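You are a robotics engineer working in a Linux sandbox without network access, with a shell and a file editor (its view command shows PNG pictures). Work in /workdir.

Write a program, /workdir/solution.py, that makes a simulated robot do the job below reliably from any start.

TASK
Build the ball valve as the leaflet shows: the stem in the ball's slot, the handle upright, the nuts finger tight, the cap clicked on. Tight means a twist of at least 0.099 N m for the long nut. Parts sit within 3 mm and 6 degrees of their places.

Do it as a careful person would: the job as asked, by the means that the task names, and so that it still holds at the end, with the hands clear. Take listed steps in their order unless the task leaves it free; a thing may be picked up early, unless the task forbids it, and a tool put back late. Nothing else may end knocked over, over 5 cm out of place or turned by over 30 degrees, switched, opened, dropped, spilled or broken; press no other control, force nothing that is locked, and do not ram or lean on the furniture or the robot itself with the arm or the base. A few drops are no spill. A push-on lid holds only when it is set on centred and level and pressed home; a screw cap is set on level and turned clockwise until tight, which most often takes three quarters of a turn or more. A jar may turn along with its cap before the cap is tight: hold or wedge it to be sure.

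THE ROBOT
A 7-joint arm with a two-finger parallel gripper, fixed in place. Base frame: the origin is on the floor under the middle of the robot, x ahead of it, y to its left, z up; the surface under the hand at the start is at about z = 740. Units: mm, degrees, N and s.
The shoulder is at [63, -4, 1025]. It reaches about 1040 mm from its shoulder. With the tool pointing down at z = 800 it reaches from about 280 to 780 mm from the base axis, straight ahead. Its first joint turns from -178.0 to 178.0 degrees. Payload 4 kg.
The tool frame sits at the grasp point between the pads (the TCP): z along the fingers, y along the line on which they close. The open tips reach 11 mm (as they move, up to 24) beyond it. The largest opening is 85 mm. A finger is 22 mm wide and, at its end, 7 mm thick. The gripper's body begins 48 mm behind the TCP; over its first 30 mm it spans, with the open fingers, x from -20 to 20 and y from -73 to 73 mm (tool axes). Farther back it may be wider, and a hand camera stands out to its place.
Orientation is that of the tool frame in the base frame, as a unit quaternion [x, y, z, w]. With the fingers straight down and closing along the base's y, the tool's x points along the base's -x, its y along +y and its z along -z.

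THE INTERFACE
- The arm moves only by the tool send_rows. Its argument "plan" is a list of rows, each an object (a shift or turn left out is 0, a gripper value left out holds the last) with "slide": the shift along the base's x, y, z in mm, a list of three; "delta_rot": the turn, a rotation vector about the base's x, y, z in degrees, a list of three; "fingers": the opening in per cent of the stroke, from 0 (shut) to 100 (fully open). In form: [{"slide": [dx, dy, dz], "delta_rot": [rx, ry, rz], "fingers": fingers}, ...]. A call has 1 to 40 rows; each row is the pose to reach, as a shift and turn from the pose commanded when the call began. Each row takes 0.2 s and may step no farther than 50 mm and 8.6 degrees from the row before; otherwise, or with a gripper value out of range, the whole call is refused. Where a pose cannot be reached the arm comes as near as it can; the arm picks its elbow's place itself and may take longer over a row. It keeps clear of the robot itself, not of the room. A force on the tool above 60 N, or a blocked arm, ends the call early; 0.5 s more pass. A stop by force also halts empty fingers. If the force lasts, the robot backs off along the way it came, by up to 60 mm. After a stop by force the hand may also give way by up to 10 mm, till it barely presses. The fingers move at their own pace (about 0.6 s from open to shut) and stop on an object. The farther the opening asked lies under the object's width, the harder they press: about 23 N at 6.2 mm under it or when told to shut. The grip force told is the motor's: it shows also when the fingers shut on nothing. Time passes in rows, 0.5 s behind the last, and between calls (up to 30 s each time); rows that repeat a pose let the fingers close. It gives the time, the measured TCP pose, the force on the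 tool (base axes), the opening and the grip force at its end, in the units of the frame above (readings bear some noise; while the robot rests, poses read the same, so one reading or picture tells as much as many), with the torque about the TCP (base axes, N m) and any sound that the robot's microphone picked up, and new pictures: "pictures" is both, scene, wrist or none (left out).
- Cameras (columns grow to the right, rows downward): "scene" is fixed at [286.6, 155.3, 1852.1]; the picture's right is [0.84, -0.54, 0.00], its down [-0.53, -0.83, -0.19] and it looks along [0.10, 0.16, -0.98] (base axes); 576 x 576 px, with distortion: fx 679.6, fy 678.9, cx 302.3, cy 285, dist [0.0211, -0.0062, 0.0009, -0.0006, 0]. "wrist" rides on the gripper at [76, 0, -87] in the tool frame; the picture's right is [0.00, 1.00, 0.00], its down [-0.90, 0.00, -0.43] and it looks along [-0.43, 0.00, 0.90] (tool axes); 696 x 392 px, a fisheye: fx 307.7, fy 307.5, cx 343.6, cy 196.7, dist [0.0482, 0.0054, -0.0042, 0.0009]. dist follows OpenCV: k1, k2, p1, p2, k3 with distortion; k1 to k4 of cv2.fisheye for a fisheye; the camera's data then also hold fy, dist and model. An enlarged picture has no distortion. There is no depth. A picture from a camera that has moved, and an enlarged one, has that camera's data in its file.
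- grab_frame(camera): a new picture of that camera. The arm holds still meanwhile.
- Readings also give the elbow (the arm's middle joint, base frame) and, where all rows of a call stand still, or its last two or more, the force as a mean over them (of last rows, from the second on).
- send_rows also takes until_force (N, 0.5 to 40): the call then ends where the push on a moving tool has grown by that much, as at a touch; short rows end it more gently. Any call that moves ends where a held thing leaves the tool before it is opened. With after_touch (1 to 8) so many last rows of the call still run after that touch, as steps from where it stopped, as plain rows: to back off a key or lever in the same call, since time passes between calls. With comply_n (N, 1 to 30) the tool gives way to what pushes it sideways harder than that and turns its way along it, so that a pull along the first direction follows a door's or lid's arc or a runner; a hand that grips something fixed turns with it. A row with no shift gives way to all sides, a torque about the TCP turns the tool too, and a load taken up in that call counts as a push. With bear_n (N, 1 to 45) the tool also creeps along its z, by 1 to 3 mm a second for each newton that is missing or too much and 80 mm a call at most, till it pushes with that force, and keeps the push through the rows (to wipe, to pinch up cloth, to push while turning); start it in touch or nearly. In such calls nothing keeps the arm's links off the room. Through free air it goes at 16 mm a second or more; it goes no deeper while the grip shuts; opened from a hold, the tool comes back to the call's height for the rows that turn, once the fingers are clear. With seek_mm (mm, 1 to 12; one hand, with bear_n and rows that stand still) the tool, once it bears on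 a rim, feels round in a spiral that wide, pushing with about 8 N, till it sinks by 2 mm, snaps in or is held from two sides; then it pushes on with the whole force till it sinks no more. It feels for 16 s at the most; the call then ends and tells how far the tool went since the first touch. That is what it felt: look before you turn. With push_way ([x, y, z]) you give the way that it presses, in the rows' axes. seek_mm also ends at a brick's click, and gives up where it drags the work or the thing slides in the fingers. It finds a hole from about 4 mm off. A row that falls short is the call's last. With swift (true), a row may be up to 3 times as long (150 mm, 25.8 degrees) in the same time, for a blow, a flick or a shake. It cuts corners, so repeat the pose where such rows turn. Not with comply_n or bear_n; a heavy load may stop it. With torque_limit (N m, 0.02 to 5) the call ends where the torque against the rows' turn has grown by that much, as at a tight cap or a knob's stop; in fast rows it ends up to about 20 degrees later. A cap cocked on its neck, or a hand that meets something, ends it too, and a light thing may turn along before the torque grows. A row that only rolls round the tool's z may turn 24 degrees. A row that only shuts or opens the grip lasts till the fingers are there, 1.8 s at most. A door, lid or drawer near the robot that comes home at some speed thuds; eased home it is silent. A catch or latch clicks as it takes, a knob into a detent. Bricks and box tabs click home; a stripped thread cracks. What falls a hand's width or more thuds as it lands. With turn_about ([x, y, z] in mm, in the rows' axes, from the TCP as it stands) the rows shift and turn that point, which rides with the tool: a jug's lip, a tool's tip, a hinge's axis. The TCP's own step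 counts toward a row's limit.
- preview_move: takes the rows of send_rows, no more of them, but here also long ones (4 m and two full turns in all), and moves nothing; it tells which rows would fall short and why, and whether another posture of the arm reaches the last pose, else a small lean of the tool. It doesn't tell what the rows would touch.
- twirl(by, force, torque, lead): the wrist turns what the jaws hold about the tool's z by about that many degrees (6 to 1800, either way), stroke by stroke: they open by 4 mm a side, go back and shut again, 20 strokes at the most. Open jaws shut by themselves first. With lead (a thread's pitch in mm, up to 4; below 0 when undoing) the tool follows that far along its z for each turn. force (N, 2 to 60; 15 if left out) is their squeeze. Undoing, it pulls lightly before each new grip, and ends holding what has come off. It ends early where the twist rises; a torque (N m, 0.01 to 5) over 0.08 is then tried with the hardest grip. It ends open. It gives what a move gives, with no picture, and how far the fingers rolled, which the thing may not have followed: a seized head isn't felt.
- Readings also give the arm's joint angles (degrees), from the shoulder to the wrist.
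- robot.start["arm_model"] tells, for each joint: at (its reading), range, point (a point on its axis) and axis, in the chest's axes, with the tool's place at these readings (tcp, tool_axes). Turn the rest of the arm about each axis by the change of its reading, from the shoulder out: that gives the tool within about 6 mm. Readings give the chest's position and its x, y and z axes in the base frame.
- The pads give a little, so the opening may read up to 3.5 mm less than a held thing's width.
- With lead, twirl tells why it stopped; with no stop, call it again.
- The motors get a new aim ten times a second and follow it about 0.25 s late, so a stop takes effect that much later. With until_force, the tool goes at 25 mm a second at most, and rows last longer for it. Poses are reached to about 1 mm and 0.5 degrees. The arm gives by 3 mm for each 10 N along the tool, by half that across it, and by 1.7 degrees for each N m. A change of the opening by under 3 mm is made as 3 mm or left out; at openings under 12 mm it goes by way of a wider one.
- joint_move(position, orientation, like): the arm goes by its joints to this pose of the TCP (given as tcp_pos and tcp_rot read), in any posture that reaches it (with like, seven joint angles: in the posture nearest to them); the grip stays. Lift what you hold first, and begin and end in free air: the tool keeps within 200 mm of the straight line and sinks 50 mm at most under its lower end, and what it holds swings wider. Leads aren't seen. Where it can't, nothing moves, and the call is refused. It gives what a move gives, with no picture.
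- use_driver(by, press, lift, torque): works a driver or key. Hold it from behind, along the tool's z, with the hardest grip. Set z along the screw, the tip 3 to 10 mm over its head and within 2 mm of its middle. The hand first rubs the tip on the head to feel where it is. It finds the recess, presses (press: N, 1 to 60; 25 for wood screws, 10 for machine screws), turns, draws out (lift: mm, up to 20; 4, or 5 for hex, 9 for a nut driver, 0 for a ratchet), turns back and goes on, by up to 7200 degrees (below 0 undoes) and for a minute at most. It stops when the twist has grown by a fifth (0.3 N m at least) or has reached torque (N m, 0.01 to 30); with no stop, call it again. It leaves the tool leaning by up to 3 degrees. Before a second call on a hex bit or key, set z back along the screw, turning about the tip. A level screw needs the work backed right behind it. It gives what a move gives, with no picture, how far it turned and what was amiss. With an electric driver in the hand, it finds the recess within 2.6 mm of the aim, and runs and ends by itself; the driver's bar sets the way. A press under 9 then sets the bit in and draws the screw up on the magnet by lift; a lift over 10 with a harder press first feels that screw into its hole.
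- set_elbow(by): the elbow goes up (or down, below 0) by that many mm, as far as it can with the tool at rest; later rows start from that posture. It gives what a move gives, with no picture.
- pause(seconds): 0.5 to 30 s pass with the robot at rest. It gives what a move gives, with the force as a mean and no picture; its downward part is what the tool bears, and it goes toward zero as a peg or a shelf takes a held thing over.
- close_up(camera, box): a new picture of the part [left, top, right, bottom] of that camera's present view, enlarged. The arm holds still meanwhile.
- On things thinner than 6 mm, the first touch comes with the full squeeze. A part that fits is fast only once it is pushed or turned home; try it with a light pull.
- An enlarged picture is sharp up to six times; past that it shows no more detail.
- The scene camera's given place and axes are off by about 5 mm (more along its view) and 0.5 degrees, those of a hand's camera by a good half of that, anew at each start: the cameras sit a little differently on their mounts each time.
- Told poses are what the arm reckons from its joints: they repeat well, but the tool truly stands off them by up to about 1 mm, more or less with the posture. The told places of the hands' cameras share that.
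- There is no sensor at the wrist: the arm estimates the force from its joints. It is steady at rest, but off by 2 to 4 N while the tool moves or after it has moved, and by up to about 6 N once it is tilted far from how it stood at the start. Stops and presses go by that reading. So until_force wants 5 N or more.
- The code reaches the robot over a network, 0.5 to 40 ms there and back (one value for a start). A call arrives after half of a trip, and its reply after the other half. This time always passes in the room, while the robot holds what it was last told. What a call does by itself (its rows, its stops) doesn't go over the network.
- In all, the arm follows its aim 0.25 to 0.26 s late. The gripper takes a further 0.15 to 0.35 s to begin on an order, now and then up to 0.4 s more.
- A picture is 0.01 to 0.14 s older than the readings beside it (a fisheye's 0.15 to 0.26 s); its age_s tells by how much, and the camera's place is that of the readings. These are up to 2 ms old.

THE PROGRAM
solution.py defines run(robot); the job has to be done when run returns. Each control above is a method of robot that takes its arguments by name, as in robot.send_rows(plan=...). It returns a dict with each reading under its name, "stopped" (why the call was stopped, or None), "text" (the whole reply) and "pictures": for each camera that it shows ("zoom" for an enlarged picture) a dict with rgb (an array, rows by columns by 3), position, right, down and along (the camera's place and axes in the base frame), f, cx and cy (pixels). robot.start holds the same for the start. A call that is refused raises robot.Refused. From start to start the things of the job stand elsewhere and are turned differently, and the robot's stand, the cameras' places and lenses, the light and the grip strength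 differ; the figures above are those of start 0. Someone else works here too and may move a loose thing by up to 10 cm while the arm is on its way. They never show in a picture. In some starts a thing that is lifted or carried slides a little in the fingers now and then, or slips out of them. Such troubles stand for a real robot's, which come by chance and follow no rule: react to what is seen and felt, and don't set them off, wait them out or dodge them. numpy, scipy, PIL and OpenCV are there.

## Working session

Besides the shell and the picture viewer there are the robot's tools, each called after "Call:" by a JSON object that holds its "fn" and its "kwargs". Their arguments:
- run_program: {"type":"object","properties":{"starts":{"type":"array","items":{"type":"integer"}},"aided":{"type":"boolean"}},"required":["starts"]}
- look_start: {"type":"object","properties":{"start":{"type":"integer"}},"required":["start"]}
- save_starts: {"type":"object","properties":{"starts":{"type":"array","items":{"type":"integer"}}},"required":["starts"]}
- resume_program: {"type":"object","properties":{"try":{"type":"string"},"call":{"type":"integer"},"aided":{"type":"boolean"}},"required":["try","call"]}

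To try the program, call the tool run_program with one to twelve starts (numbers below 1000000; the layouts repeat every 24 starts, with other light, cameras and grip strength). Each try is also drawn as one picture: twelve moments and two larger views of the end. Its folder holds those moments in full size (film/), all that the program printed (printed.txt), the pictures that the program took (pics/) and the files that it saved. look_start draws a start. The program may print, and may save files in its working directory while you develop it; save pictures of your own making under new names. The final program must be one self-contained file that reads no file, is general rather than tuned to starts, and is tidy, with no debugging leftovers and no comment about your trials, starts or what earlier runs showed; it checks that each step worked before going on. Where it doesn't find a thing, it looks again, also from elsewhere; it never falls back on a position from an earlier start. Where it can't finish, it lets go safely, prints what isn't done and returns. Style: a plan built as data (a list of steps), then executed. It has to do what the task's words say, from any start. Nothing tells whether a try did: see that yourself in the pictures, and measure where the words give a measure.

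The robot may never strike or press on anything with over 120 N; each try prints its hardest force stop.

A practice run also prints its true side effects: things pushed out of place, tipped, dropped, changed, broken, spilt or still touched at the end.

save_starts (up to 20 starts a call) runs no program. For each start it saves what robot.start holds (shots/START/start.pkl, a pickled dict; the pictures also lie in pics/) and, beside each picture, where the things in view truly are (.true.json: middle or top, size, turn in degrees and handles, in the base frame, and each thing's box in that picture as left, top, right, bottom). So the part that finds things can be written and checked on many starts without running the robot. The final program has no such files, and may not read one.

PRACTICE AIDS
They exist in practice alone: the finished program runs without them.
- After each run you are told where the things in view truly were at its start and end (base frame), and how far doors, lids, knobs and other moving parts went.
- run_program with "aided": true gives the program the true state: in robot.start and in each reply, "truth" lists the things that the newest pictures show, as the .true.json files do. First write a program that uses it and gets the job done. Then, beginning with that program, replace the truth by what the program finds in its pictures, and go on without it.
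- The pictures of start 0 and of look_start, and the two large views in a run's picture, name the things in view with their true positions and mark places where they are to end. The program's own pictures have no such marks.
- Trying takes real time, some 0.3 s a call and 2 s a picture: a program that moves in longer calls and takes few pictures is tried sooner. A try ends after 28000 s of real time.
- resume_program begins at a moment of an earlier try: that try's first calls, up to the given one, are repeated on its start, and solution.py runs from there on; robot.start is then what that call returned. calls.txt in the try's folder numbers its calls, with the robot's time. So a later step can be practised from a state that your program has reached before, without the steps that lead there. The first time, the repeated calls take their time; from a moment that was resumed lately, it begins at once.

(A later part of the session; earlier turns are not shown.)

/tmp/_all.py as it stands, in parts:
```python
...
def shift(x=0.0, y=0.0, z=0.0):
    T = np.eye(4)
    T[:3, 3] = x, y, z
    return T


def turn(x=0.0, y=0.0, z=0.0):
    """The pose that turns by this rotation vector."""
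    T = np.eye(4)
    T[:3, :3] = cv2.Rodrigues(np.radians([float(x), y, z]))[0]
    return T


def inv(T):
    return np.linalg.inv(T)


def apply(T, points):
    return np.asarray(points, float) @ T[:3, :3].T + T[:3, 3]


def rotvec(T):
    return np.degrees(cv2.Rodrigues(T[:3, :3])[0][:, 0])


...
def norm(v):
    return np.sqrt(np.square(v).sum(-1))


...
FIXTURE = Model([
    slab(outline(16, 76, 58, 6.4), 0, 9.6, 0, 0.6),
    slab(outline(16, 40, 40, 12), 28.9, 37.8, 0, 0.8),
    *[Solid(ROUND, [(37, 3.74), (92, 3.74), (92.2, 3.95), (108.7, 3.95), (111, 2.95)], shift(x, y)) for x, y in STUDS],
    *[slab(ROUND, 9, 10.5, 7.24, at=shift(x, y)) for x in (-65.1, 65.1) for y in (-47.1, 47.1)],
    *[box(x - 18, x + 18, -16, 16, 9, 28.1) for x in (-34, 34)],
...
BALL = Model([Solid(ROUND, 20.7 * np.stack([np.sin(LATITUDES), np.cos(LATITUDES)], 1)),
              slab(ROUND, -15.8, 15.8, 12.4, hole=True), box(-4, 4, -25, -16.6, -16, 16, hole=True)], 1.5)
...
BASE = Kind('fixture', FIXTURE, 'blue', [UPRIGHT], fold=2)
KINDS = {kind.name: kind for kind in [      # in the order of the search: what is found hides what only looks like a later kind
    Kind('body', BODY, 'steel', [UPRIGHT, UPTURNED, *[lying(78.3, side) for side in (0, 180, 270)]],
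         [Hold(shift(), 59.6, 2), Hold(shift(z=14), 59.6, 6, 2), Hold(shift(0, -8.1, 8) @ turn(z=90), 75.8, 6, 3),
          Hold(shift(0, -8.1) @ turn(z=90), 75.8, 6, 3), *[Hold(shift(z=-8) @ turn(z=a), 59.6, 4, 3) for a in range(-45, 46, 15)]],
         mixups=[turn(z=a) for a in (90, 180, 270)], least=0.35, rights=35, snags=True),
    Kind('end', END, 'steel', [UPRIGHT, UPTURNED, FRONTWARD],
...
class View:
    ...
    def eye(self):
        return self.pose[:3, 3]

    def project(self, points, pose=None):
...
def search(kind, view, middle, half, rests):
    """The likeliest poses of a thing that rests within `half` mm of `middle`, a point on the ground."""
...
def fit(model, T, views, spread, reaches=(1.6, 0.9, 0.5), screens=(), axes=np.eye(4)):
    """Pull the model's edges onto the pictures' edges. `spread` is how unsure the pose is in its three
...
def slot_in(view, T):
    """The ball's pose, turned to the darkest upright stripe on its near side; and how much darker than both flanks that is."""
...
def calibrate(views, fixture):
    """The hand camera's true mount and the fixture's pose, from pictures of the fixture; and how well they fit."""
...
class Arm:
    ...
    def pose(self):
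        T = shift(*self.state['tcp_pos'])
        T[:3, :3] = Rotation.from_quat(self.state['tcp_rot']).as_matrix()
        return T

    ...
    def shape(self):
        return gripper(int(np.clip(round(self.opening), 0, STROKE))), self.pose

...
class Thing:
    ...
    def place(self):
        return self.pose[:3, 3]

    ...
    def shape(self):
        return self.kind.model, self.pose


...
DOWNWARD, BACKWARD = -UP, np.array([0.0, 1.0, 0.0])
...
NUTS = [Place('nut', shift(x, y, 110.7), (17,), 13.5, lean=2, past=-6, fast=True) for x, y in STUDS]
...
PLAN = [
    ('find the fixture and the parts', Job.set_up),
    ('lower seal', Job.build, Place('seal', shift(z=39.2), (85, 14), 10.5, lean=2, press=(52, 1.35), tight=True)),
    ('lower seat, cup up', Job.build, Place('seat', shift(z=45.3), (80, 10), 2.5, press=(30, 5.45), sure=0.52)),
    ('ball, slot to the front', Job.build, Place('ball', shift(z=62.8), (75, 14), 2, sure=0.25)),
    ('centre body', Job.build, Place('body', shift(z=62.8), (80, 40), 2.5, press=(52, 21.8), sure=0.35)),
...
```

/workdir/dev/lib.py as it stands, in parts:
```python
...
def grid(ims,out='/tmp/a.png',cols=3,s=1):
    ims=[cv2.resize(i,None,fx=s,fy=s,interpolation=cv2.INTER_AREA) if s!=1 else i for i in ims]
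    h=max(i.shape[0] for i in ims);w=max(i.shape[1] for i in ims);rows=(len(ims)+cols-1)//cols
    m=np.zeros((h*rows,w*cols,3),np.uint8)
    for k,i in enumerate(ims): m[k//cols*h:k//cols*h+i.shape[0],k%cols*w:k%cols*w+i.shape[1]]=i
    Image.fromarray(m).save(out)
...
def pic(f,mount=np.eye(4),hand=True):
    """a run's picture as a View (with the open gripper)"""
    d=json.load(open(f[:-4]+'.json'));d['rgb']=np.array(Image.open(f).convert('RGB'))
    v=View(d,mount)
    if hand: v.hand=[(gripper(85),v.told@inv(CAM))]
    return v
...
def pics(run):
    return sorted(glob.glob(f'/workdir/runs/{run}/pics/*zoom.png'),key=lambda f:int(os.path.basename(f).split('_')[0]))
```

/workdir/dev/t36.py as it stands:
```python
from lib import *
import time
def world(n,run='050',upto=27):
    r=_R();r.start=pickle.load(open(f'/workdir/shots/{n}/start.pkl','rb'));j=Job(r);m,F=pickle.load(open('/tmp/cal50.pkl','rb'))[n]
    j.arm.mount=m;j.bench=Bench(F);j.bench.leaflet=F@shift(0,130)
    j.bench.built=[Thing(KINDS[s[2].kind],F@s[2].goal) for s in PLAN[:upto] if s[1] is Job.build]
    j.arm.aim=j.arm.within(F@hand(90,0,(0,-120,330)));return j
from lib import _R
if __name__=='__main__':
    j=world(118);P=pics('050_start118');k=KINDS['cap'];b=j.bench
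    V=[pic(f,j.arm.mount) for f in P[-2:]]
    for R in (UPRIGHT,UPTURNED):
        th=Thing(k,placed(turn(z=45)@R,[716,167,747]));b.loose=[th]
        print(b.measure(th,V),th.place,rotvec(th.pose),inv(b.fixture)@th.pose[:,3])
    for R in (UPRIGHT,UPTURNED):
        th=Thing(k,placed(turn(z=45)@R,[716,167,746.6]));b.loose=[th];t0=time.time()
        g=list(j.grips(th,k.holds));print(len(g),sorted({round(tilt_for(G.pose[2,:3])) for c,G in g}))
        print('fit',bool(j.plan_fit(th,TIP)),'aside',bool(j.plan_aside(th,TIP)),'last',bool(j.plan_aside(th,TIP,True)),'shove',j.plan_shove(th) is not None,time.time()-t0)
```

View /tmp/a.png

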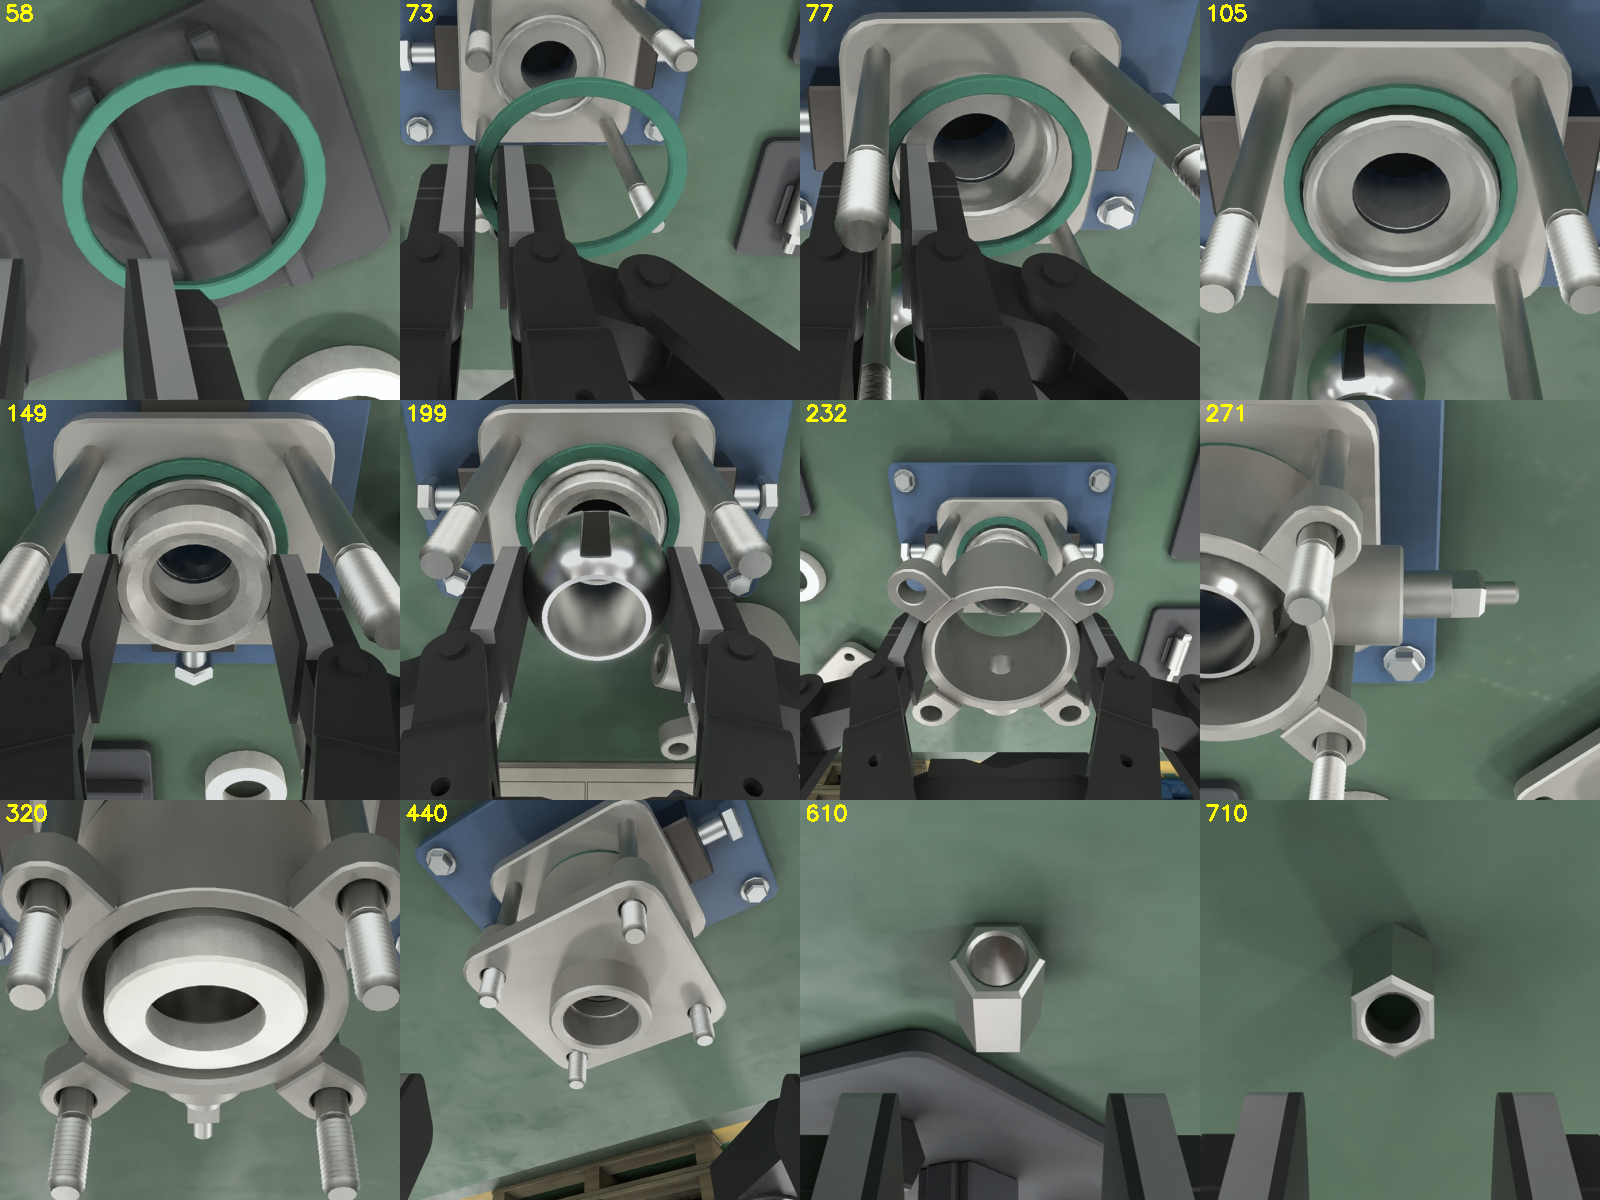

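View /tmp/b.png

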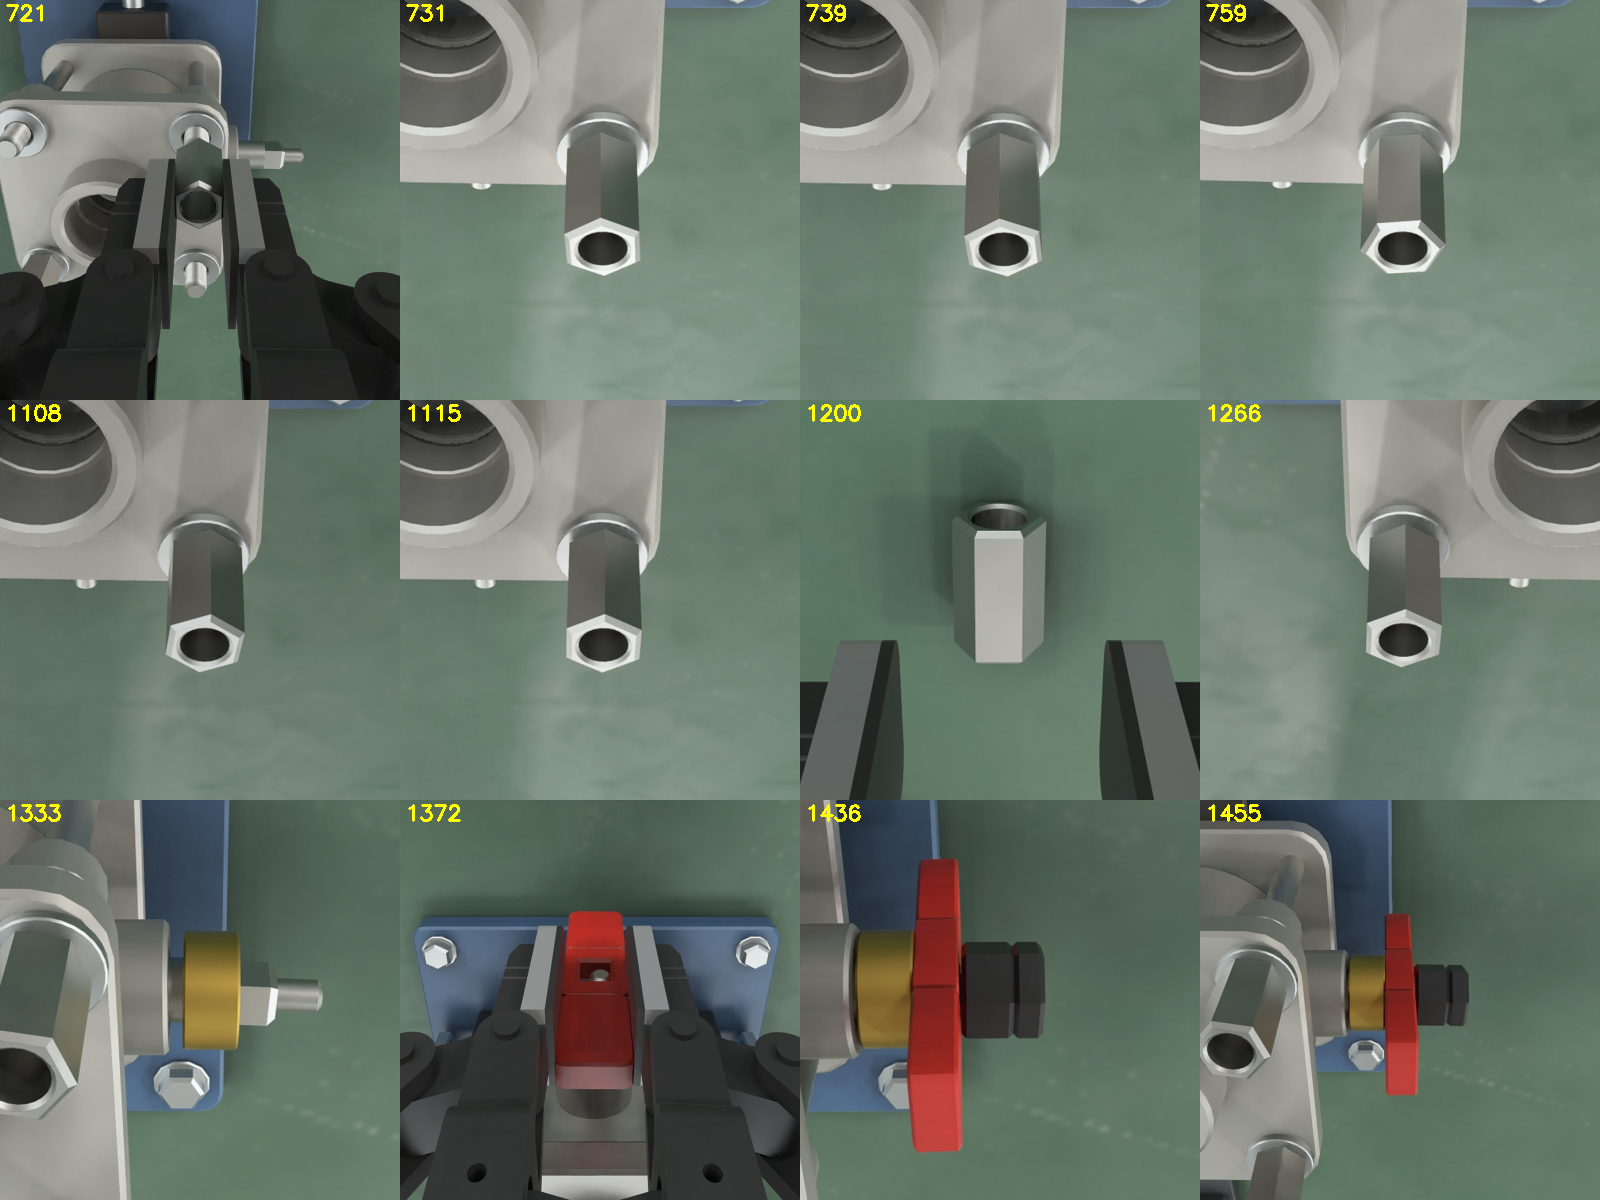

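```bash
cd /workdir/dev; cat adopt.py | head -60; cat t35.py | head -40; grep -n "def slot_in" -A32 src/*.py | cut -d- -f3- | head -60
```

```text
"""adopt.py START STEP CALL: make a step file for a clean run 050 so the dbg harness can resume it"""
from t36 import *
import sys,shutil
n,step,call=map(int,sys.argv[1:4]);j=world(n,upto=step);b=j.bench;d=f'/workdir/runs/050_start{n}'
shutil.copy(f'/workdir/shots/{n}/start.pkl',d+'/start.pkl')
miss=Counter(s[2].kind for s in PLAN[step:] if s[1] in (Job.build,Job.click_on))
pickle.dump(dict(mount=j.arm.mount,n=call,missing=miss,surveys=0,bench=(b.fixture,b.leaflet,[],[(t.kind.name,t.pose) for t in b.built]),held=None,last=None,aim=None),open(f'{d}/step{step:02d}.pkl','wb'))
from lib import *
import sys,time,re
out={}
for n in range(108,120):
    run=f'050_start{n}';P=pics(run)
    v=pic(P[0]);p=v.eye+v.pose[:3,2]*(v.eye[2]-740)/-v.pose[2,2]
    fits=[fit(FIXTURE,T,[v],(8,8,1,.1,.1,5),(8,5,3,1.5,.9)) for _,T in search(BASE,v,p,110,BASE.rests)[:3]]
    T,a=max(fits,key=lambda f:f[1]);T=T if T[:3,1]@(T[:3,3]-[63,0,1025])>0 else T@turn(z=180)
    V=[pic(f) for f in P[1:5]];t0=time.time()
    m,F,ag=calibrate(V,T);out[n]=(m,F)
    print(n,'rough',T[:3,3],round(a,2),'mount',m[:3,3],rotvec(m),'F',F[:3,3],rotvec(F),round(ag,2),round(time.time()-t0,1),flush=True)
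pickle.dump(out,open('/tmp/cal50.pkl','wb'))
src/c_view.py:232:def slot_in(view, T):
    """The ball's pose, turned to the darkest upright stripe on its near side; and how much darker than both flanks that is."""
    x, z = (a.ravel() for a in np.meshgrid([-1, 0, 1], np.linspace(-6, 9, 12)))
    stripes = [np.stack([u, -np.sqrt(20.7 ** 2 - u ** 2 - z ** 2), z], 1) for u in (3 * x, x - 5.5, x + 5.5)]
    ahead = heading(apply(inv(T), view.eye)) + 90
    poses = [T @ turn(z=ahead + yaw) for yaw in np.arange(-56, 57.0)]
    light = np.log(view.rgb.mean(2) + 4)
    slot, left, right = (sample(light, view.project(np.stack([apply(U, stripe) for U in poses]))).mean(1) for stripe in stripes)
    best = (np.minimum(left, right) - slot).argmax()
    T, _ = fit(BALL, poses[best], [view], (0.5, 0.5, 0.01, 0.01, 0.01, 4), (0.9, 0.5))
    return T, min(left[best], right[best]) - slot[best]


def calibrate(views, fixture):
    """The hand camera's true mount and the fixture's pose, from pictures of the fixture; and how well they fit."""
    marks = np.array([(x, y, z) for x, y in STUDS for z in (38, 110)] + [(x, y, 10) for x in (-76, 76) for y in (-58, 58)])
    starts = [fixture @ shift(x, y) for x, y in product((0, -11, 11), repeat=2)]
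    fits = [max((fit(FIXTURE, T, [view], (8, 8, 8, 0.5, 0.5, 3), (9, 6, 3.5, 2, 1, 0.5)) for T in starts), key=lambda f: f[1])
            for view in views]
    seen = [view.project(apply(T, marks)) for view, (T, _) in zip(views, fits)]
    spreads = np.array([(3, 3, 4.5, 0.3, 0.3, 0.3), (20, 20, 10, 0.1, 0.1, 5)] + [(0.3, 0.3, 0.3, 0.04, 0.04, 0.04)] * len(views))

    def poses(x):
        return [shift(*p[:3]) @ turn(*p[3:]) for p in x.reshape(-1, 6)]

    def misfit(x):
        mount, moved, *wobbles = poses(x)
        points = apply(fixture @ moved, marks)
        gaps = [view.project(points, view.told @ mount @ wobble) - uv for view, wobble, uv in zip(views, wobbles, seen)]
        return np.concatenate([x / spreads.ravel(), np.ravel(gaps) / 0.4])

    mount, moved, *_ = poses(least_squares(misfit, np.zeros(spreads.size)).x)
    return mount, fixture @ moved, min(agree for _, agree in fits)
```

```bash
cd /workdir/dev; cat src/f_job.py
```

```text
# ---------------------------------------------------------------- getting about, and finding things

TABLE = 740.0
HEIGHTS = (20, 28, 42, 60, 95, 122, 135, 160, 200, 285)     # over the table, for the lowest point of the hand and its load
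TILTS = (0, 10, -10, 20, -20, 30, -30, 40, -40, 50, -50)
SURVEY = [(-100, -120), (-300, -120), (-280, 110), (0, 110), (280, 110), (300, -120), (100, -120)]


class Setback(Exception):
    """Something went wrong, and the step starts afresh."""


class Scout:
    """Moves the arm about the bench without touching anything, and finds out what lies where."""

    def __init__(self, robot):
        self.robot, self.arm = robot, Arm(robot)
        self.bench = None
        self.held, self.grip = None, None       # the part in the hand, with its pose in the tool frame; how it was taken
        self.missing = Counter()                # the parts that are not built in yet
        self.mirages = []                       # where a closer look did not bear out a part
        self.surveys = 0
        self.searches = 0                       # how often the next part has been sought
        self.handled = set()                    # the kinds that the fingers have touched
        self.lost = None                        # the part that last left the fingers
        self.barred = []                        # poses that the arm did not get to
        self.balked = None                      # the part that last met something early as it was put down

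    def free(self, T, opening, margin, but=None):
        return (self.arm.reaches(T) and not any(alike(T, U, 40, 12) for U in self.barred)
                and self.bench.clear(gripper(round(min(opening, STROKE))), T, margin, but))

    def route(self, goal, opening):
        """Poses that lead up, across and down to the goal, as low as is safe; a part is carried gently, and close to the ground."""
        arm, bench = self.arm, self.bench
        shapes = [(gripper(round(opening)), np.eye(4))] + ([self.held.shape] if self.held else [])
        heights = HEIGHTS if self.held else HEIGHTS[3 if norm((goal - arm.aim)[:2, 3]) > 120 else 1:]

        def raised(T, height):
            low = min(apply(T @ G, model.points)[:, 2].min() for model, G in shapes)
            return arm.within(shift(z=max(TABLE + height - low, 0)) @ T)

        def in_front(T):
            return shift(*bench.fixture[:3, 1] * min(-20 - apply(inv(bench.fixture), T[:3, 3])[1], 0)) @ T if bench else T

        def safe(S, T):
            return bench and all(bench.clear(model, shift(z=-8) @ U @ G, 10) for U in [S, *arm.between(S, T, 13)] for model, G in shapes)

        courses, A, B = [], raised(arm.aim, heights[0]), raised(goal, heights[0])
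        for C, D in ((A, B), (in_front(A), in_front(B))):
            across = [T for T in [*arm.between(A, C), *arm.between(C, D, 38, arm.swing(goal)), *arm.between(D, B)]
                      if not alike(T, A, 1, 1) and not alike(T, B, 1, 1)]
            course = [A, *[shift(z=-300 if self.held else 0) @ T for T in across], B]
            needs = [next((h for h in heights if safe(raised(S, h), raised(T, h))), heights[-1]) for S, T in zip(course, course[1:])]
            levels = np.maximum([needs[0], *needs], [*needs, needs[-1]]) if self.held else [max(needs)] * len(course)
            courses.append((sum(levels), list(map(raised, course, levels))))
            if max(needs) == heights[0]:
                break
        poses, course = [arm.aim], min(courses, key=lambda c: c[0])[1]
        for T in [*course, goal]:
            if not alike(T, poses[-1], 0.05, 0.05):
                poses += arm.between(poses[-1], T, 20 if self.held else 48) + [T] * (T is course[0] or T is course[-1])
        return poses[1:]

    def travel(self, goal, opening=None):
        arm = self.arm
        if arm.twisted and not self.held:
            arm.unwind()
        for attempt in range(3):
            why = arm.follow(self.route(goal, arm.opening if opening is None else opening) or [goal], opening)
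            self.check_hold()
            if why and 'force' in why:
                raise Setback('the hand met something on its way')
            arm.rest_elbow()
            if alike(arm.pose, goal, 3, 2) and arm.state['joint angles'][5] > 0:
                return
            if attempt:
                arm.unwind()
        self.barred.append(goal)
        raise Setback('the arm did not get there')

    def drop_at(self, kind, T):
        """Note that a part has come down somewhere under this pose."""
        self.lost = Thing(kind, placed(T, self.bench.ground(T[:3, 3]) + UP * kind.rests[0][2, 3]))
        self.bench.loose.append(self.lost)

    def check_hold(self):
        if self.held and not self.arm.holds(self.grip.hold):
            thing, self.held = self.held, None
            self.drop_at(thing.kind, self.arm.pose @ thing.pose)
            raise Setback(f'the {thing.kind.name} slipped out of the fingers')

    def peek(self, point, half, slant, facing=None, but=None):
        """A picture of what lies within `half` mm of the point: `slant` degrees off the vertical, toward `facing` if it can be."""
        arm, near, options = self.arm, max(195, 2.6 * half), []
        for yaw, tilt, back in product(range(0, 360, 30), (-55, -40, -25.5, -10, 0, 10, 20), (0, 60, 140)):
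            T = arm.within(arm.viewing(point, near + back, heading(self.bench.fixture[:3, 1]) + yaw, tilt))
            camera = T @ arm.camera
            sight = point - camera[:3, 3]
            askew = 0 if facing is None else abs(wrap(heading(sight) - facing))
            options.append((arm.effort(T) + abs(angle_between(sight, -UP) - slant) / 8 + abs(norm(sight) - near) / 100
                            + angle_between(sight, camera[:3, 2]) / 15 + askew / 12, T))
        marks = point + np.c_[np.r_[ROUND[0][::3] * 0.6, ROUND[0][::6] * 0.2] * half, np.zeros(18)]
        marks = apply(but.pose, but.kind.model.core[:40]) if but else marks
        best = np.inf, None
        for cost, T in sorted(options, key=lambda o: o[0]):
            if cost < best[0] and self.free(T, STROKE, 15):
                cost += 8 * screened(marks, (T @ arm.camera)[:3, 3], [(gripper(round(STROKE)), T), *self.bench.screens(but)]).mean()
                best = min(best, (cost, T), key=lambda o: o[0])
        if best[1] is None:
            raise Setback('there is no place to look from')
        self.travel(best[1], STROKE)
        return arm.look(point, half)

    def find_fixture(self):
        """The fixture's rough pose, with its y away from the robot; sought in the first pictures, then along an arc."""
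        arm = self.arm
        views = [View(picture) for picture in self.robot.start['pictures'].values()]
        for bearing in (None, 0, 50, -50, 100, -100):
            if bearing is not None:
                self.travel(arm.within(arm.viewing(apply(turn(z=bearing), [550, 0, TABLE]), 450, bearing + 180, -25.5)), STROKE)
                views = [View(self.robot.grab_frame(camera=name)['pictures'][name]) for name in ('wrist', 'scene')]
            found = [f for view in views for f in search(BASE, view, np.array([0, 0, TABLE]), 900, BASE.rests)]
            places = [T[:3, 3] for _, T in sorted(found, key=lambda f: -f[0]) if 300 < norm((T[:3, 3] - arm.shoulder)[:2]) < 800]
            for place in places[:2]:
                self.travel(arm.within(arm.viewing(place, 430, heading(arm.shoulder - place), -25.5)), STROKE)
                view = arm.look(place, 170)
                fits = [fit(FIXTURE, T, [view], (8, 8, 1, 0.1, 0.1, 5), (8, 5, 3, 1.5, 0.9))
                        for _, T in search(BASE, view, place, 110, BASE.rests)[:3]]
                T, agree = max(fits, key=lambda f: f[1], default=(None, 0))
                if agree > 0.4:
                    return T if T[:3, 1] @ (T[:3, 3] - arm.shoulder) > 0 else T @ turn(z=180)
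        raise Setback('the fixture was not found')

    def set_up(self):
        """Find the fixture, and learn from it how the hand's camera sits on its mount."""
        arm, self.bench = self.arm, None
        arm.mount, self.surveys = np.eye(4), 0
        fixture = self.find_fixture()
        self.bench, middle, views = Bench(fixture), apply(fixture, [0, 0, 50]), []
        for yaw, tilt in ((0, 0), (90, 0), (180, 0), (180, -25)):
            self.travel(arm.within(arm.viewing(middle, 240, heading(fixture[:3, 1]) + yaw, tilt)), STROKE)
            views.append(arm.look(middle, 85))
        arm.mount, self.bench.fixture, agree = calibrate(views, fixture)
        if agree < 0.4:
            raise Setback('the pictures of the fixture do not agree')
        self.survey()
        if len(self.bench.loose) < self.missing.total():
            self.survey()

    def seek(self, kind, areas, count=1, but=None):
        """The likeliest places of a kind in these areas, as (merit, pose). Once handled, it may lie in an odd pose."""
        def doubted(match):
            return match[0] / (1 + sum(k is kind and norm(match[1][:3, 3] - place) < 12 for k, place in self.mirages))

        def best():
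            ranked = sorted(found, key=doubted, reverse=True)
            return [(score, T) for k, (score, T) in enumerate(ranked) if all(norm((T - U)[:3, 3]) > 10 for _, U in ranked[:k])][:count]

        bench = self.bench
        ledges = [(view, np.r_[(middle if half < 55 else bench.deck)[:2], TABLE + z], min(half, 55)) for view, middle, half in areas
                  for z in LEDGES if kind.snags and half < 150 and norm((middle - bench.deck)[:2]) < half + 55]
        found = bench.spot(kind, areas, kind.rests if but or bench.built else kind.usual, count, but)
        for places, aloft in ((areas, False), (ledges, True)) if kind in self.handled else ():
            if sum(doubted(match) > kind.least + 0.1 for match in best()) < count:
                found += [(0.75 * score, T) for score, T in bench.spot(kind, places, kind.tumbles, count, but, aloft)]
        return best()

    def survey(self):
        """Look the whole table over for the missing parts, each time from other places."""
        arm, bench, views = self.arm, self.bench, []
        x0, y0, yaw = [(0, 0, 180), (60, 45, 150), (-60, -45, 210), (-60, 45, 180), (60, -45, 180)][self.surveys % 5]
        for x, y in SURVEY:
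            point = apply(bench.fixture, [x + x0, y + y0, 0])
            self.travel(arm.within(arm.viewing(point, 420, heading(bench.fixture[:3, 1]) + yaw, -25.5)), STROKE)
            views.append(arm.look(point, 195))
        if not self.surveys:
            bench.leaflet = find_leaflet(views, bench.fixture)
        self.surveys, bench.loose = self.surveys + 1, []
        areas = [(view, np.r_[view.eye[:2], TABLE + 3], 175) for view in views]
        on_top = [(self.peek(bench.deck, 90, 0), bench.deck, 54)] if self.handled else []
        for name, kind in KINDS.items():
            count = self.missing[name]
            found = self.seek(kind, areas + on_top * (kind in self.handled), count) if count else []
            bench.loose += [Thing(kind, T) for score, T in found if score > kind.least / 2]

    def locate(self, thing):
        """Measure a part at or near the place where it is believed to be. Returns whether it is there."""
        kind, bench = thing.kind, self.bench
        close = kind.model.radius + 16
        for half in (close, close + 115, close):
            top = self.peek(thing.place, half, 0, but=thing)
            found = self.seek(kind, [(top, bench.ground(thing.place), half - kind.model.radius + 5)], but=thing)
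            if found and found[0][0] > 0.7 * kind.least:
                believed, thing.pose = thing.pose, found[0][1]
                if half > close:
                    continue
                face = kind.upward(thing.pose, kind.rests[0])
                facing = heading(-face) if kind.thin and face[2] < 0.6 else None
                if bench.measure(thing, [top, self.peek(thing.place, close, 38, facing, thing)]) > kind.least:
                    return True
                thing.pose = believed
            if half > close:
                break
        self.mirages.append((kind, thing.place))
        bench.loose.remove(thing)
        return False

    def find_slot(self, ball):
        """Turn the ball's pose to where its slot is, which shows only from its own side. Returns whether it was seen."""
        facing = heading(ball.place - self.arm.shoulder)
        for turned in (0, 90, -90, 180, 45, -135):
            view = self.peek(ball.place, 35, 40, facing + turned, ball)
            ball.pose, contrast = slot_in(view, ball.pose)
            if contrast > 0.5:
                if abs(wrap(heading(ball.place - view.eye) - heading(ball.pose[:3, 1]))) > 35:
                    view = self.peek(ball.place, 35, 40, heading(ball.pose[:3, 1]), ball)
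                    ball.pose, contrast = slot_in(view, ball.pose)
                return contrast > 0.5
        return False
```

```bash
cd /workdir/dev; cat > /tmp/v.py <<'E'
from lib import *
def cal(run):
    P=pics(run)
    v=pic(P[0]);p=v.eye+v.pose[:3,2]*(v.eye[2]-740)/-v.pose[2,2]
    fits=[fit(FIXTURE,T,[v],(8,8,1,.1,.1,5),(8,5,3,1.5,.9)) for _,T in search(BASE,v,p,110,BASE.rests)[:3]]
    T,a=max(fits,key=lambda f:f[1]);T=T if T[:3,1]@(T[:3,3]-[63,0,1025])>0 else T@turn(z=180)
    return calibrate([pic(f) for f in P[1:5]],T)
run='057_start124';m,F,ag=cal(run);pickle.dump((m,F),open('/tmp/c124.pkl','wb'));print('mount',m[:3,3],rotvec(m),'F',F[:3,3],rotvec(F),ag)
R=f'/workdir/runs/{run}/pics/'
V=lambda k:pic(R+f'{k:03d}_zoom.png',m)
def show(tag,T,goal,a): 
    U=inv(F)@T;print(tag,(U-goal)[:3,3],rotvec(U@inv(goal)),round(float(a),2))
def insp(k,place):
    kind=KINDS[place.kind];goal=F@place.goal;up=place.way is DOWNWARD
    starts=[shift(*F[:3,:3]@place.way*-b)@goal@turn(z=y) for b in (0,3,6,9) for y in {'nut':(0,15,30,45)}.get(kind.name,(0,))]
    sp=(0.05,0.05,3,2,2,1) if up else (0.5,3,0.4,2.5,2,1)
    v=V(k);T,a=max((fit(kind.model,T,[v],sp,(2,1,.5),[],F) for T in starts),key=lambda f:f[1])
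    if kind.model is BALL: T,c=slot_in(v,T)
    show(f'{place.kind} {k}',T,place.goal,a)
insp(105,PLAN[1][2]);insp(157,PLAN[2][2]);insp(206,PLAN[3][2]);insp(239,PLAN[4][2]);insp(271,PLAN[5][2]);insp(320,PLAN[6][2]);insp(440,PLAN[8][2])
for k in (644,657,731,739,746,759,767,1108,1115,1191,1266):
    for nut in NUTS:
        v=V(k);uv=v.project(apply(F,nut.goal[:3,3]))
        if norm(uv-np.array(v.rgb.shape[1::-1])/2)<60: insp(k,nut);print('   ',nut.goal[:3,3])
ims=[]
for k in (157,206,239,271,365,369,388,410,414):
    a=cv2.resize(np.array(Image.open(R+f'{k:03d}_zoom.png').convert('RGB')),(480,480),interpolation=cv2.INTER_AREA);cv2.putText(a,str(k),(5,20),0,.7,(255,255,0),2);ims.append(a)
grid(ims,'/tmp/a.png',3)
E
PYTHONPATH=.:$PYTHONPATH timeout 500 python3 /tmp/v.py
```

```text
mount [0.08 1.7  1.5 ] [ 0.02 -0.09 -0.02] F [327.83 469.99 740.16] [ -0.04  -0.05 -44.83] 0.6835149846735638
seal 105 [ 0.01  0.   -0.12] [-0.26 -0.03 -0.03] 0.74
seat 157 [-0.03  0.    0.08] [-0.06 -0.1  -0.06] 0.8
ball 206 [-0.43 -0.1   1.03] [ 0.14 -1.65  0.21] 0.62
body 239 [ 0.01 -0.    1.07] [ 0.49  0.7  -0.52] 0.47
stem 271 [-0.09 -2.37  0.08] [1.64 0.36 0.07] 0.44
seat 320 [ 0.02 -0.    3.78] [5.92 1.9  0.03] 0.52
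end 440 [ 0.02 -0.01  0.03] [ 1.3   0.29 -0.07] 0.59
nut 657 [ 0.02 -0.01  0.14] [ 2.16  1.84 29.61] 0.51
    [-29.   29.  110.7]
nut 731 [ 0.02 -0.    3.54] [ 0.68  0.56 30.  ] 0.76
    [ 29.  -29.  110.7]
nut 739 [ 0.01 -0.    3.28] [ 0.34  0.55 30.41] 0.71
    [ 29.  -29.  110.7]
nut 746 [-0.  -0.   3.1] [ 0.67  0.41 15.78] 0.58
    [ 29.  -29.  110.7]
nut 759 [ 0.02 -0.    3.42] [0.41 0.37 0.77] 0.63
    [ 29.  -29.  110.7]
nut 767 [ 0.  -0.   3.1] [ 0.49  0.89 30.4 ] 0.65
    [ 29.  -29.  110.7]
nut 1108 [ 0.01 -0.    2.61] [ 0.82  0.81 15.63] 0.57
    [ 29.  -29.  110.7]
nut 1115 [0.04 0.   2.18] [ 1.02  1.44 28.97] 0.64
    [ 29.  -29.  110.7]
nut 1191 [ 0.01 -0.01  1.3 ] [ 1.69  0.24 45.23] 0.46
    [ 29.   29.  110.7]
nut 1266 [ 0.04 -0.    1.54] [ 0.25  0.59 28.8 ] 0.7
    [-29.  -29.  110.7]
```

View /tmp/a.png

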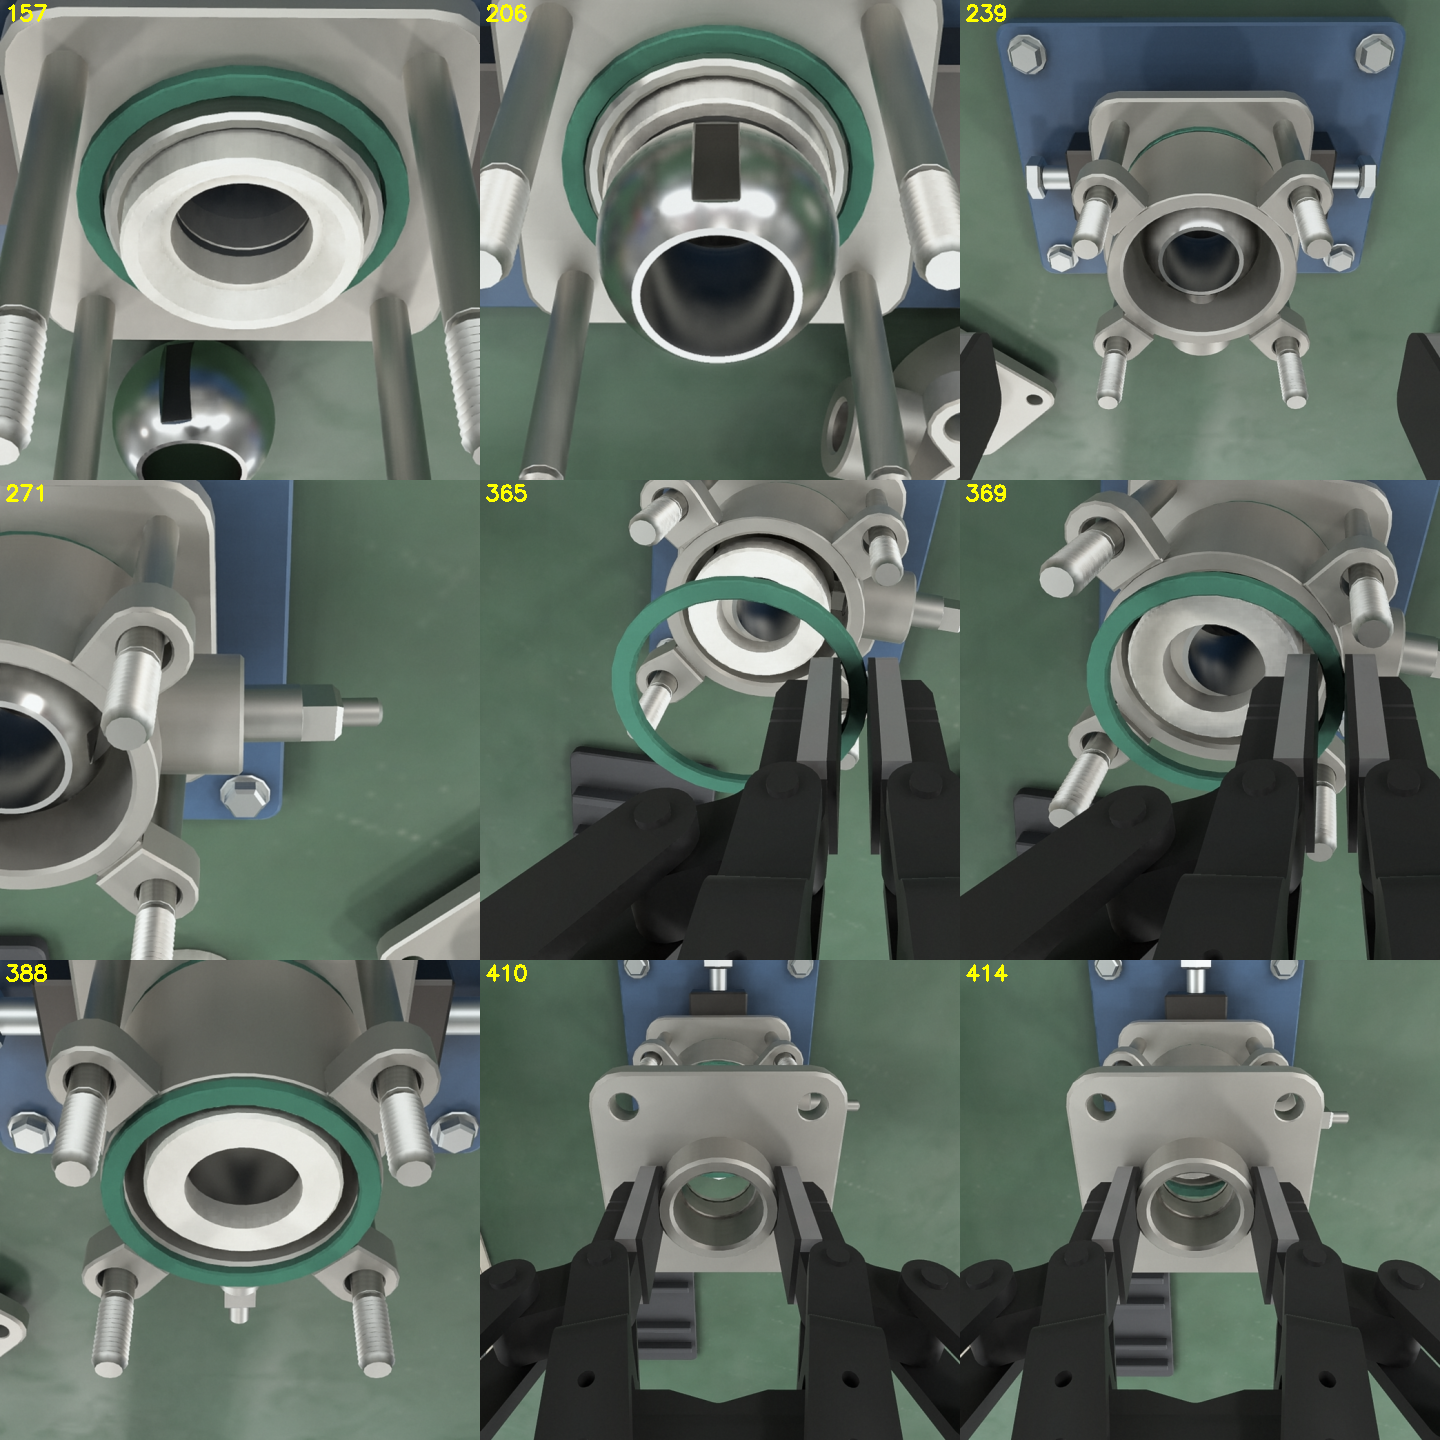

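```bash
cd /workdir
cp solution.py solution_057.py
ls shots | head -3; f=$(ls shots/*/pics/*true.json | head -1); head -c 900 $f; echo; sed -n '590,612p;668,684p' runs/057_start124/calls.txt | tr '\n' ';'
cat > solution.py <<'E'
def run(robot):
    for cam in ('wrist', 'scene'):
        r = robot.grab_frame(camera=cam)
        for t in r.get('truth', []):
            print(cam, {k: v for k, v in t.items() if k not in ('box', 'size', 'handles')})
    print(robot.start['text'][:600])
E
```

```text
0
1
10
{"time_s": 0.0, "things": [{"name": "body seal", "centre": [358.0, 597.0, 755.0], "size": [58.0, 58.0, 3.0], "yaw": -47.0, "tilt": 0, "foot_top_z": [754.0, 757.0], "box": [186, 158, 221, 191]}, {"name": "body seal", "centre": [299.0, 658.0, 755.0], "size": [58.0, 58.0, 3.0], "yaw": -47.0, "tilt": 0, "foot_top_z": [754.0, 757.0], "box": [137, 147, 172, 180]}, {"name": "ball seat", "centre": [316.0, 405.0, 746.0], "size": [41.0, 41.0, 11.0], "yaw": 109.0, "tilt": 0, "foot_top_z": [740.0, 751.0], "box": [230, 269, 255, 294]}, {"name": "ball seat", "centre": [294.0, 495.0, 745.0], "size": [41.0, 41.0, 11.0], "yaw": -65.0, "tilt": 180, "foot_top_z": [740.0, 751.0], "box": [190, 231, 216, 257]}, {"name": "slotted ball", "centre": [218.0, 387.0, 756.0], "size": [41.0, 41.0, 32.0], "yaw": -95.0, "tilt": 0, "foot_top_z": [740.0, 772.0], "box": [183, 309, 209, 335]}, {"name": "centre body", "centr
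590 924.2 s send_rows;591 925.7 s send_rows;592 926.6 s send_rows;593 927.5 s send_rows;594 936.0 s send_rows;595 937.1 s pause;596 937.1 s close_up;597 938.0 s send_rows;598 939.8 s send_rows;599 1006.6 s twirl;600 1072.4 s twirl;601 1129.7 s twirl;602 1130.4 s send_rows;603 1131.8 s send_rows;604 1134.0 s send_rows;605 1135.1 s pause;606 1135.1 s close_up;607 1139.0 s send_rows;608 1140.1 s pause;609 1140.1 s close_up;610 1142.2 s send_rows;611 1143.3 s pause;612 1143.3 s close_up;668 1221.3 s pause;669 1221.3 s close_up;670 1222.2 s send_rows;671 1224.0 s send_rows;672 1296.5 s twirl;673 1355.7 s twirl;674 1356.4 s send_rows;675 1357.8 s send_rows;676 1360.6 s send_rows;677 1361.7 s pause;678 1361.7 s close_up;679 1364.9 s send_rows;680 1366.2 s send_rows;681 1383.0 s twirl;682 1383.9 s send_rows;683 1386.8 s send_rows;684 1387.9 s pause;
```

Call:
{"fn": "resume_program", "kwargs": {"try": "057_start124", "call": 673, "aided": true}}

```text
start 124: the program ran to its end; ended at 1356 s after 2 calls; force stops 0; side effects: none; picture: runs/058_start124/film.png
truly, at the start (base frame, mm): body seal middle [248.0, 639.0, 755.0], turned -49.0 degrees; body seal middle [191.0, 692.0, 755.0], turned -45.0 degrees; ball seat middle [221.0, 300.0, 746.0], turned -59.0 degrees; ball seat middle [193.0, 568.0, 745.0], turned -73.0 degrees; slotted ball middle [251.0, 409.0, 756.0], turned 147.0 degrees; centre body middle [348.0, 588.0, 763.0], turned 28.0 degrees; upper valve end middle [132.0, 464.0, 755.0], turned -89.0 degrees; stud washer middle [466.0, 368.0, 747.0], turned -26.0 degrees; stud washer middle [502.0, 332.0, 747.0], turned -53.0 degrees; stud washer middle [559.0, 332.0, 755.0], turned -45.0 degrees; stud washer middle [595.0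, 296.0, 755.0], turned -48.0 degrees; valve stem middle [366.0, 285.0, 752.0], turned -45.0 degrees; gland ring middle [406.0, 252.0, 757.0], turned -45.0 degrees; wing handle middle [443.0, 215.0, 781.0], turned -45.0 degrees; long nut middle [668.0, 256.0, 746.0], turned 31.0 degrees; long nut middle [542.0, 289.0, 752.0], turned 160.0 degrees
truly, at the end (base frame, mm): ball seat middle [329.0, 471.0, 822.0], turned -69.0 degrees; slotted ball middle [329.0, 470.0, 804.0], turned -44.0 degrees; centre body middle [326.0, 467.0, 804.0], turned -45.0 degrees; upper valve end middle [329.0, 471.0, 837.0], turned -135.0 degrees; stud washer middle [328.0, 511.0, 837.0], turned -146.0 degrees; stud washer middle [370.0, 470.0, 839.0], turned -111.0 degrees; stud washer middle [329.0, 430.0, 841.0], turned -110.0 degrees; valve stem middle [296.0, 438.0, 802.0], turned -47.0 degrees; gland ring middle [406.0, 252.0, 757.0], turned -45.0 degrees; wing handle middle [443.0, 215.0, 781.0], turned -45.0 degrees; long nut middle [668.0, 256.0, 746.0], turned 31.0 degrees; long nut middle [329.0, 429.0, 854.0], turned -102.0 degrees; long nut middle [493.0, 492.0, 746.0], turned -153.0 degrees; long nut middle [329.0, 511.0, 851.0], turned -106.0 degrees; stem cap middle [472.0, 175.0, 754.0], turned -39.0 degrees; ball valve leaflet middle [493.0, 718.0, 873.0], turned -46.0 degrees
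wrist {'name': 'long nut', 'centre': [329.0, 429.0, 854.0], 'yaw': -102.0, 'tilt': 180, 'foot_top_z': [842.0, 866.0]}
scene {'name': 'ball seat', 'centre': [329.0, 471.0, 822.0], 'yaw': -69.0, 'tilt': 178, 'foot_top_z': [815.0, 828.0]}
scene {'name': 'slotted ball', 'centre': [329.0, 470.0, 804.0], 'yaw': -44.0, 'tilt': 15, 'foot_top_z': [783.0, 824.0]}
scene {'name': 'centre body', 'centre': [326.0, 467.0, 804.0], 'yaw': -45.0, 'tilt': 0, 'foot_top_z': [781.0, 827.0]}
scene {'name': 'upper valve end', 'centre': [329.0, 471.0, 837.0], 'yaw': -135.0, 'tilt': 2, 'foot_top_z': [820.0, 854.0]}
scene {'name': 'stud washer', 'centre': [328.0, 511.0, 837.0], 'yaw': -146.0, 'tilt': 2, 'foot_top_z': [836.0, 839.0]}
scene {'name': 'stud washer', 'centre': [370.0, 470.0, 839.0], 'yaw': -111.0, 'tilt': 2, 'foot_top_z': [837.0, 841.0]}
scene {'name': 'stud washer', 'centre': [329.0, 430.0, 841.0], 'yaw': -110.0, 'tilt': 1, 'foot_top_z': [839.0, 842.0]}
scene {'name': 'valve stem', 'centre': [296.0, 438.0, 802.0], 'yaw': -47.0, 'tilt': 91, 'foot_top_z': [796.0, 809.0]}
scene {'name': 'gland ring', 'centre': [406.0, 252.0, 757.0], 'yaw': -45.0, 'tilt': 90, 'foot_top_z': [746.0, 768.0]}
scene {'name': 'wing handle', 'centre': [443.0, 215.0, 781.0], 'yaw': -45.0, 'tilt': 90, 'foot_top_z': [746.0, 815.0]}
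scene {'name': 'long nut', 'centre': [668.0, 256.0, 746.0], 'yaw': 31.0, 'tilt': 90, 'foot_top_z': [740.0, 753.0]}
scene {'name': 'long nut', 'centre': [329.0, 429.0, 854.0], 'yaw': -102.0, 'tilt': 180, 'foot_top_z': [842.0, 866.0]}
scene {'name': 'long nut', 'centre': [493.0, 492.0, 746.0], 'yaw': -153.0, 'tilt': 90, 'foot_top_z': [740.0, 753.0]}
scene {'name': 'long nut', 'centre': [329.0, 511.0, 851.0], 'yaw': -106.0, 'tilt': 180, 'foot_top_z': [839.0, 863.0]}
scene {'name': 'stem cap', 'centre': [472.0, 175.0, 754.0], 'yaw': -39.0, 'tilt': 90, 'foot_top_z': [746.0, 762.0]}
scene {'name': 'ball valve leaflet', 'centre': [493.0, 718.0, 873.0], 'yaw': -46.0, 'tilt': 0, 'foot_top_z': [740.0, 1005.0]}
t: 1355.7
tcp_pos: [328.0, 429.1, 881.5]
tcp_rot: [0.994, -0.107, -0.002, -0.002]
wrist_force: [0.2, -0.5, 1.1]
mean force: [0.17, -0.46, 1.15]
torque: [0.35, -0.05, 0.1]
opening: 21.3
grip_force: 0.1
joint angles: [62.9, 35.6, 8.5, 88.7, -6.4, 56.1, -64.7]
elbow: [177.0, 216.0, 1366.1]
chest position: [0.0, 0.0, 1024.7]
chest axes: [[1.0, 0.0, 0.0], [0.0, 1.0, 0.0], [0.0, 0.0, 1.0]]
fingers rolled: 459.0
strokes: 5
stopped: the twist at the wrist rose to the torque asked for
```

```bash
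cd /workdir; cp solution.py probe.py; cat dev/src/*.py > solution.py
```

```text
(no output)
```

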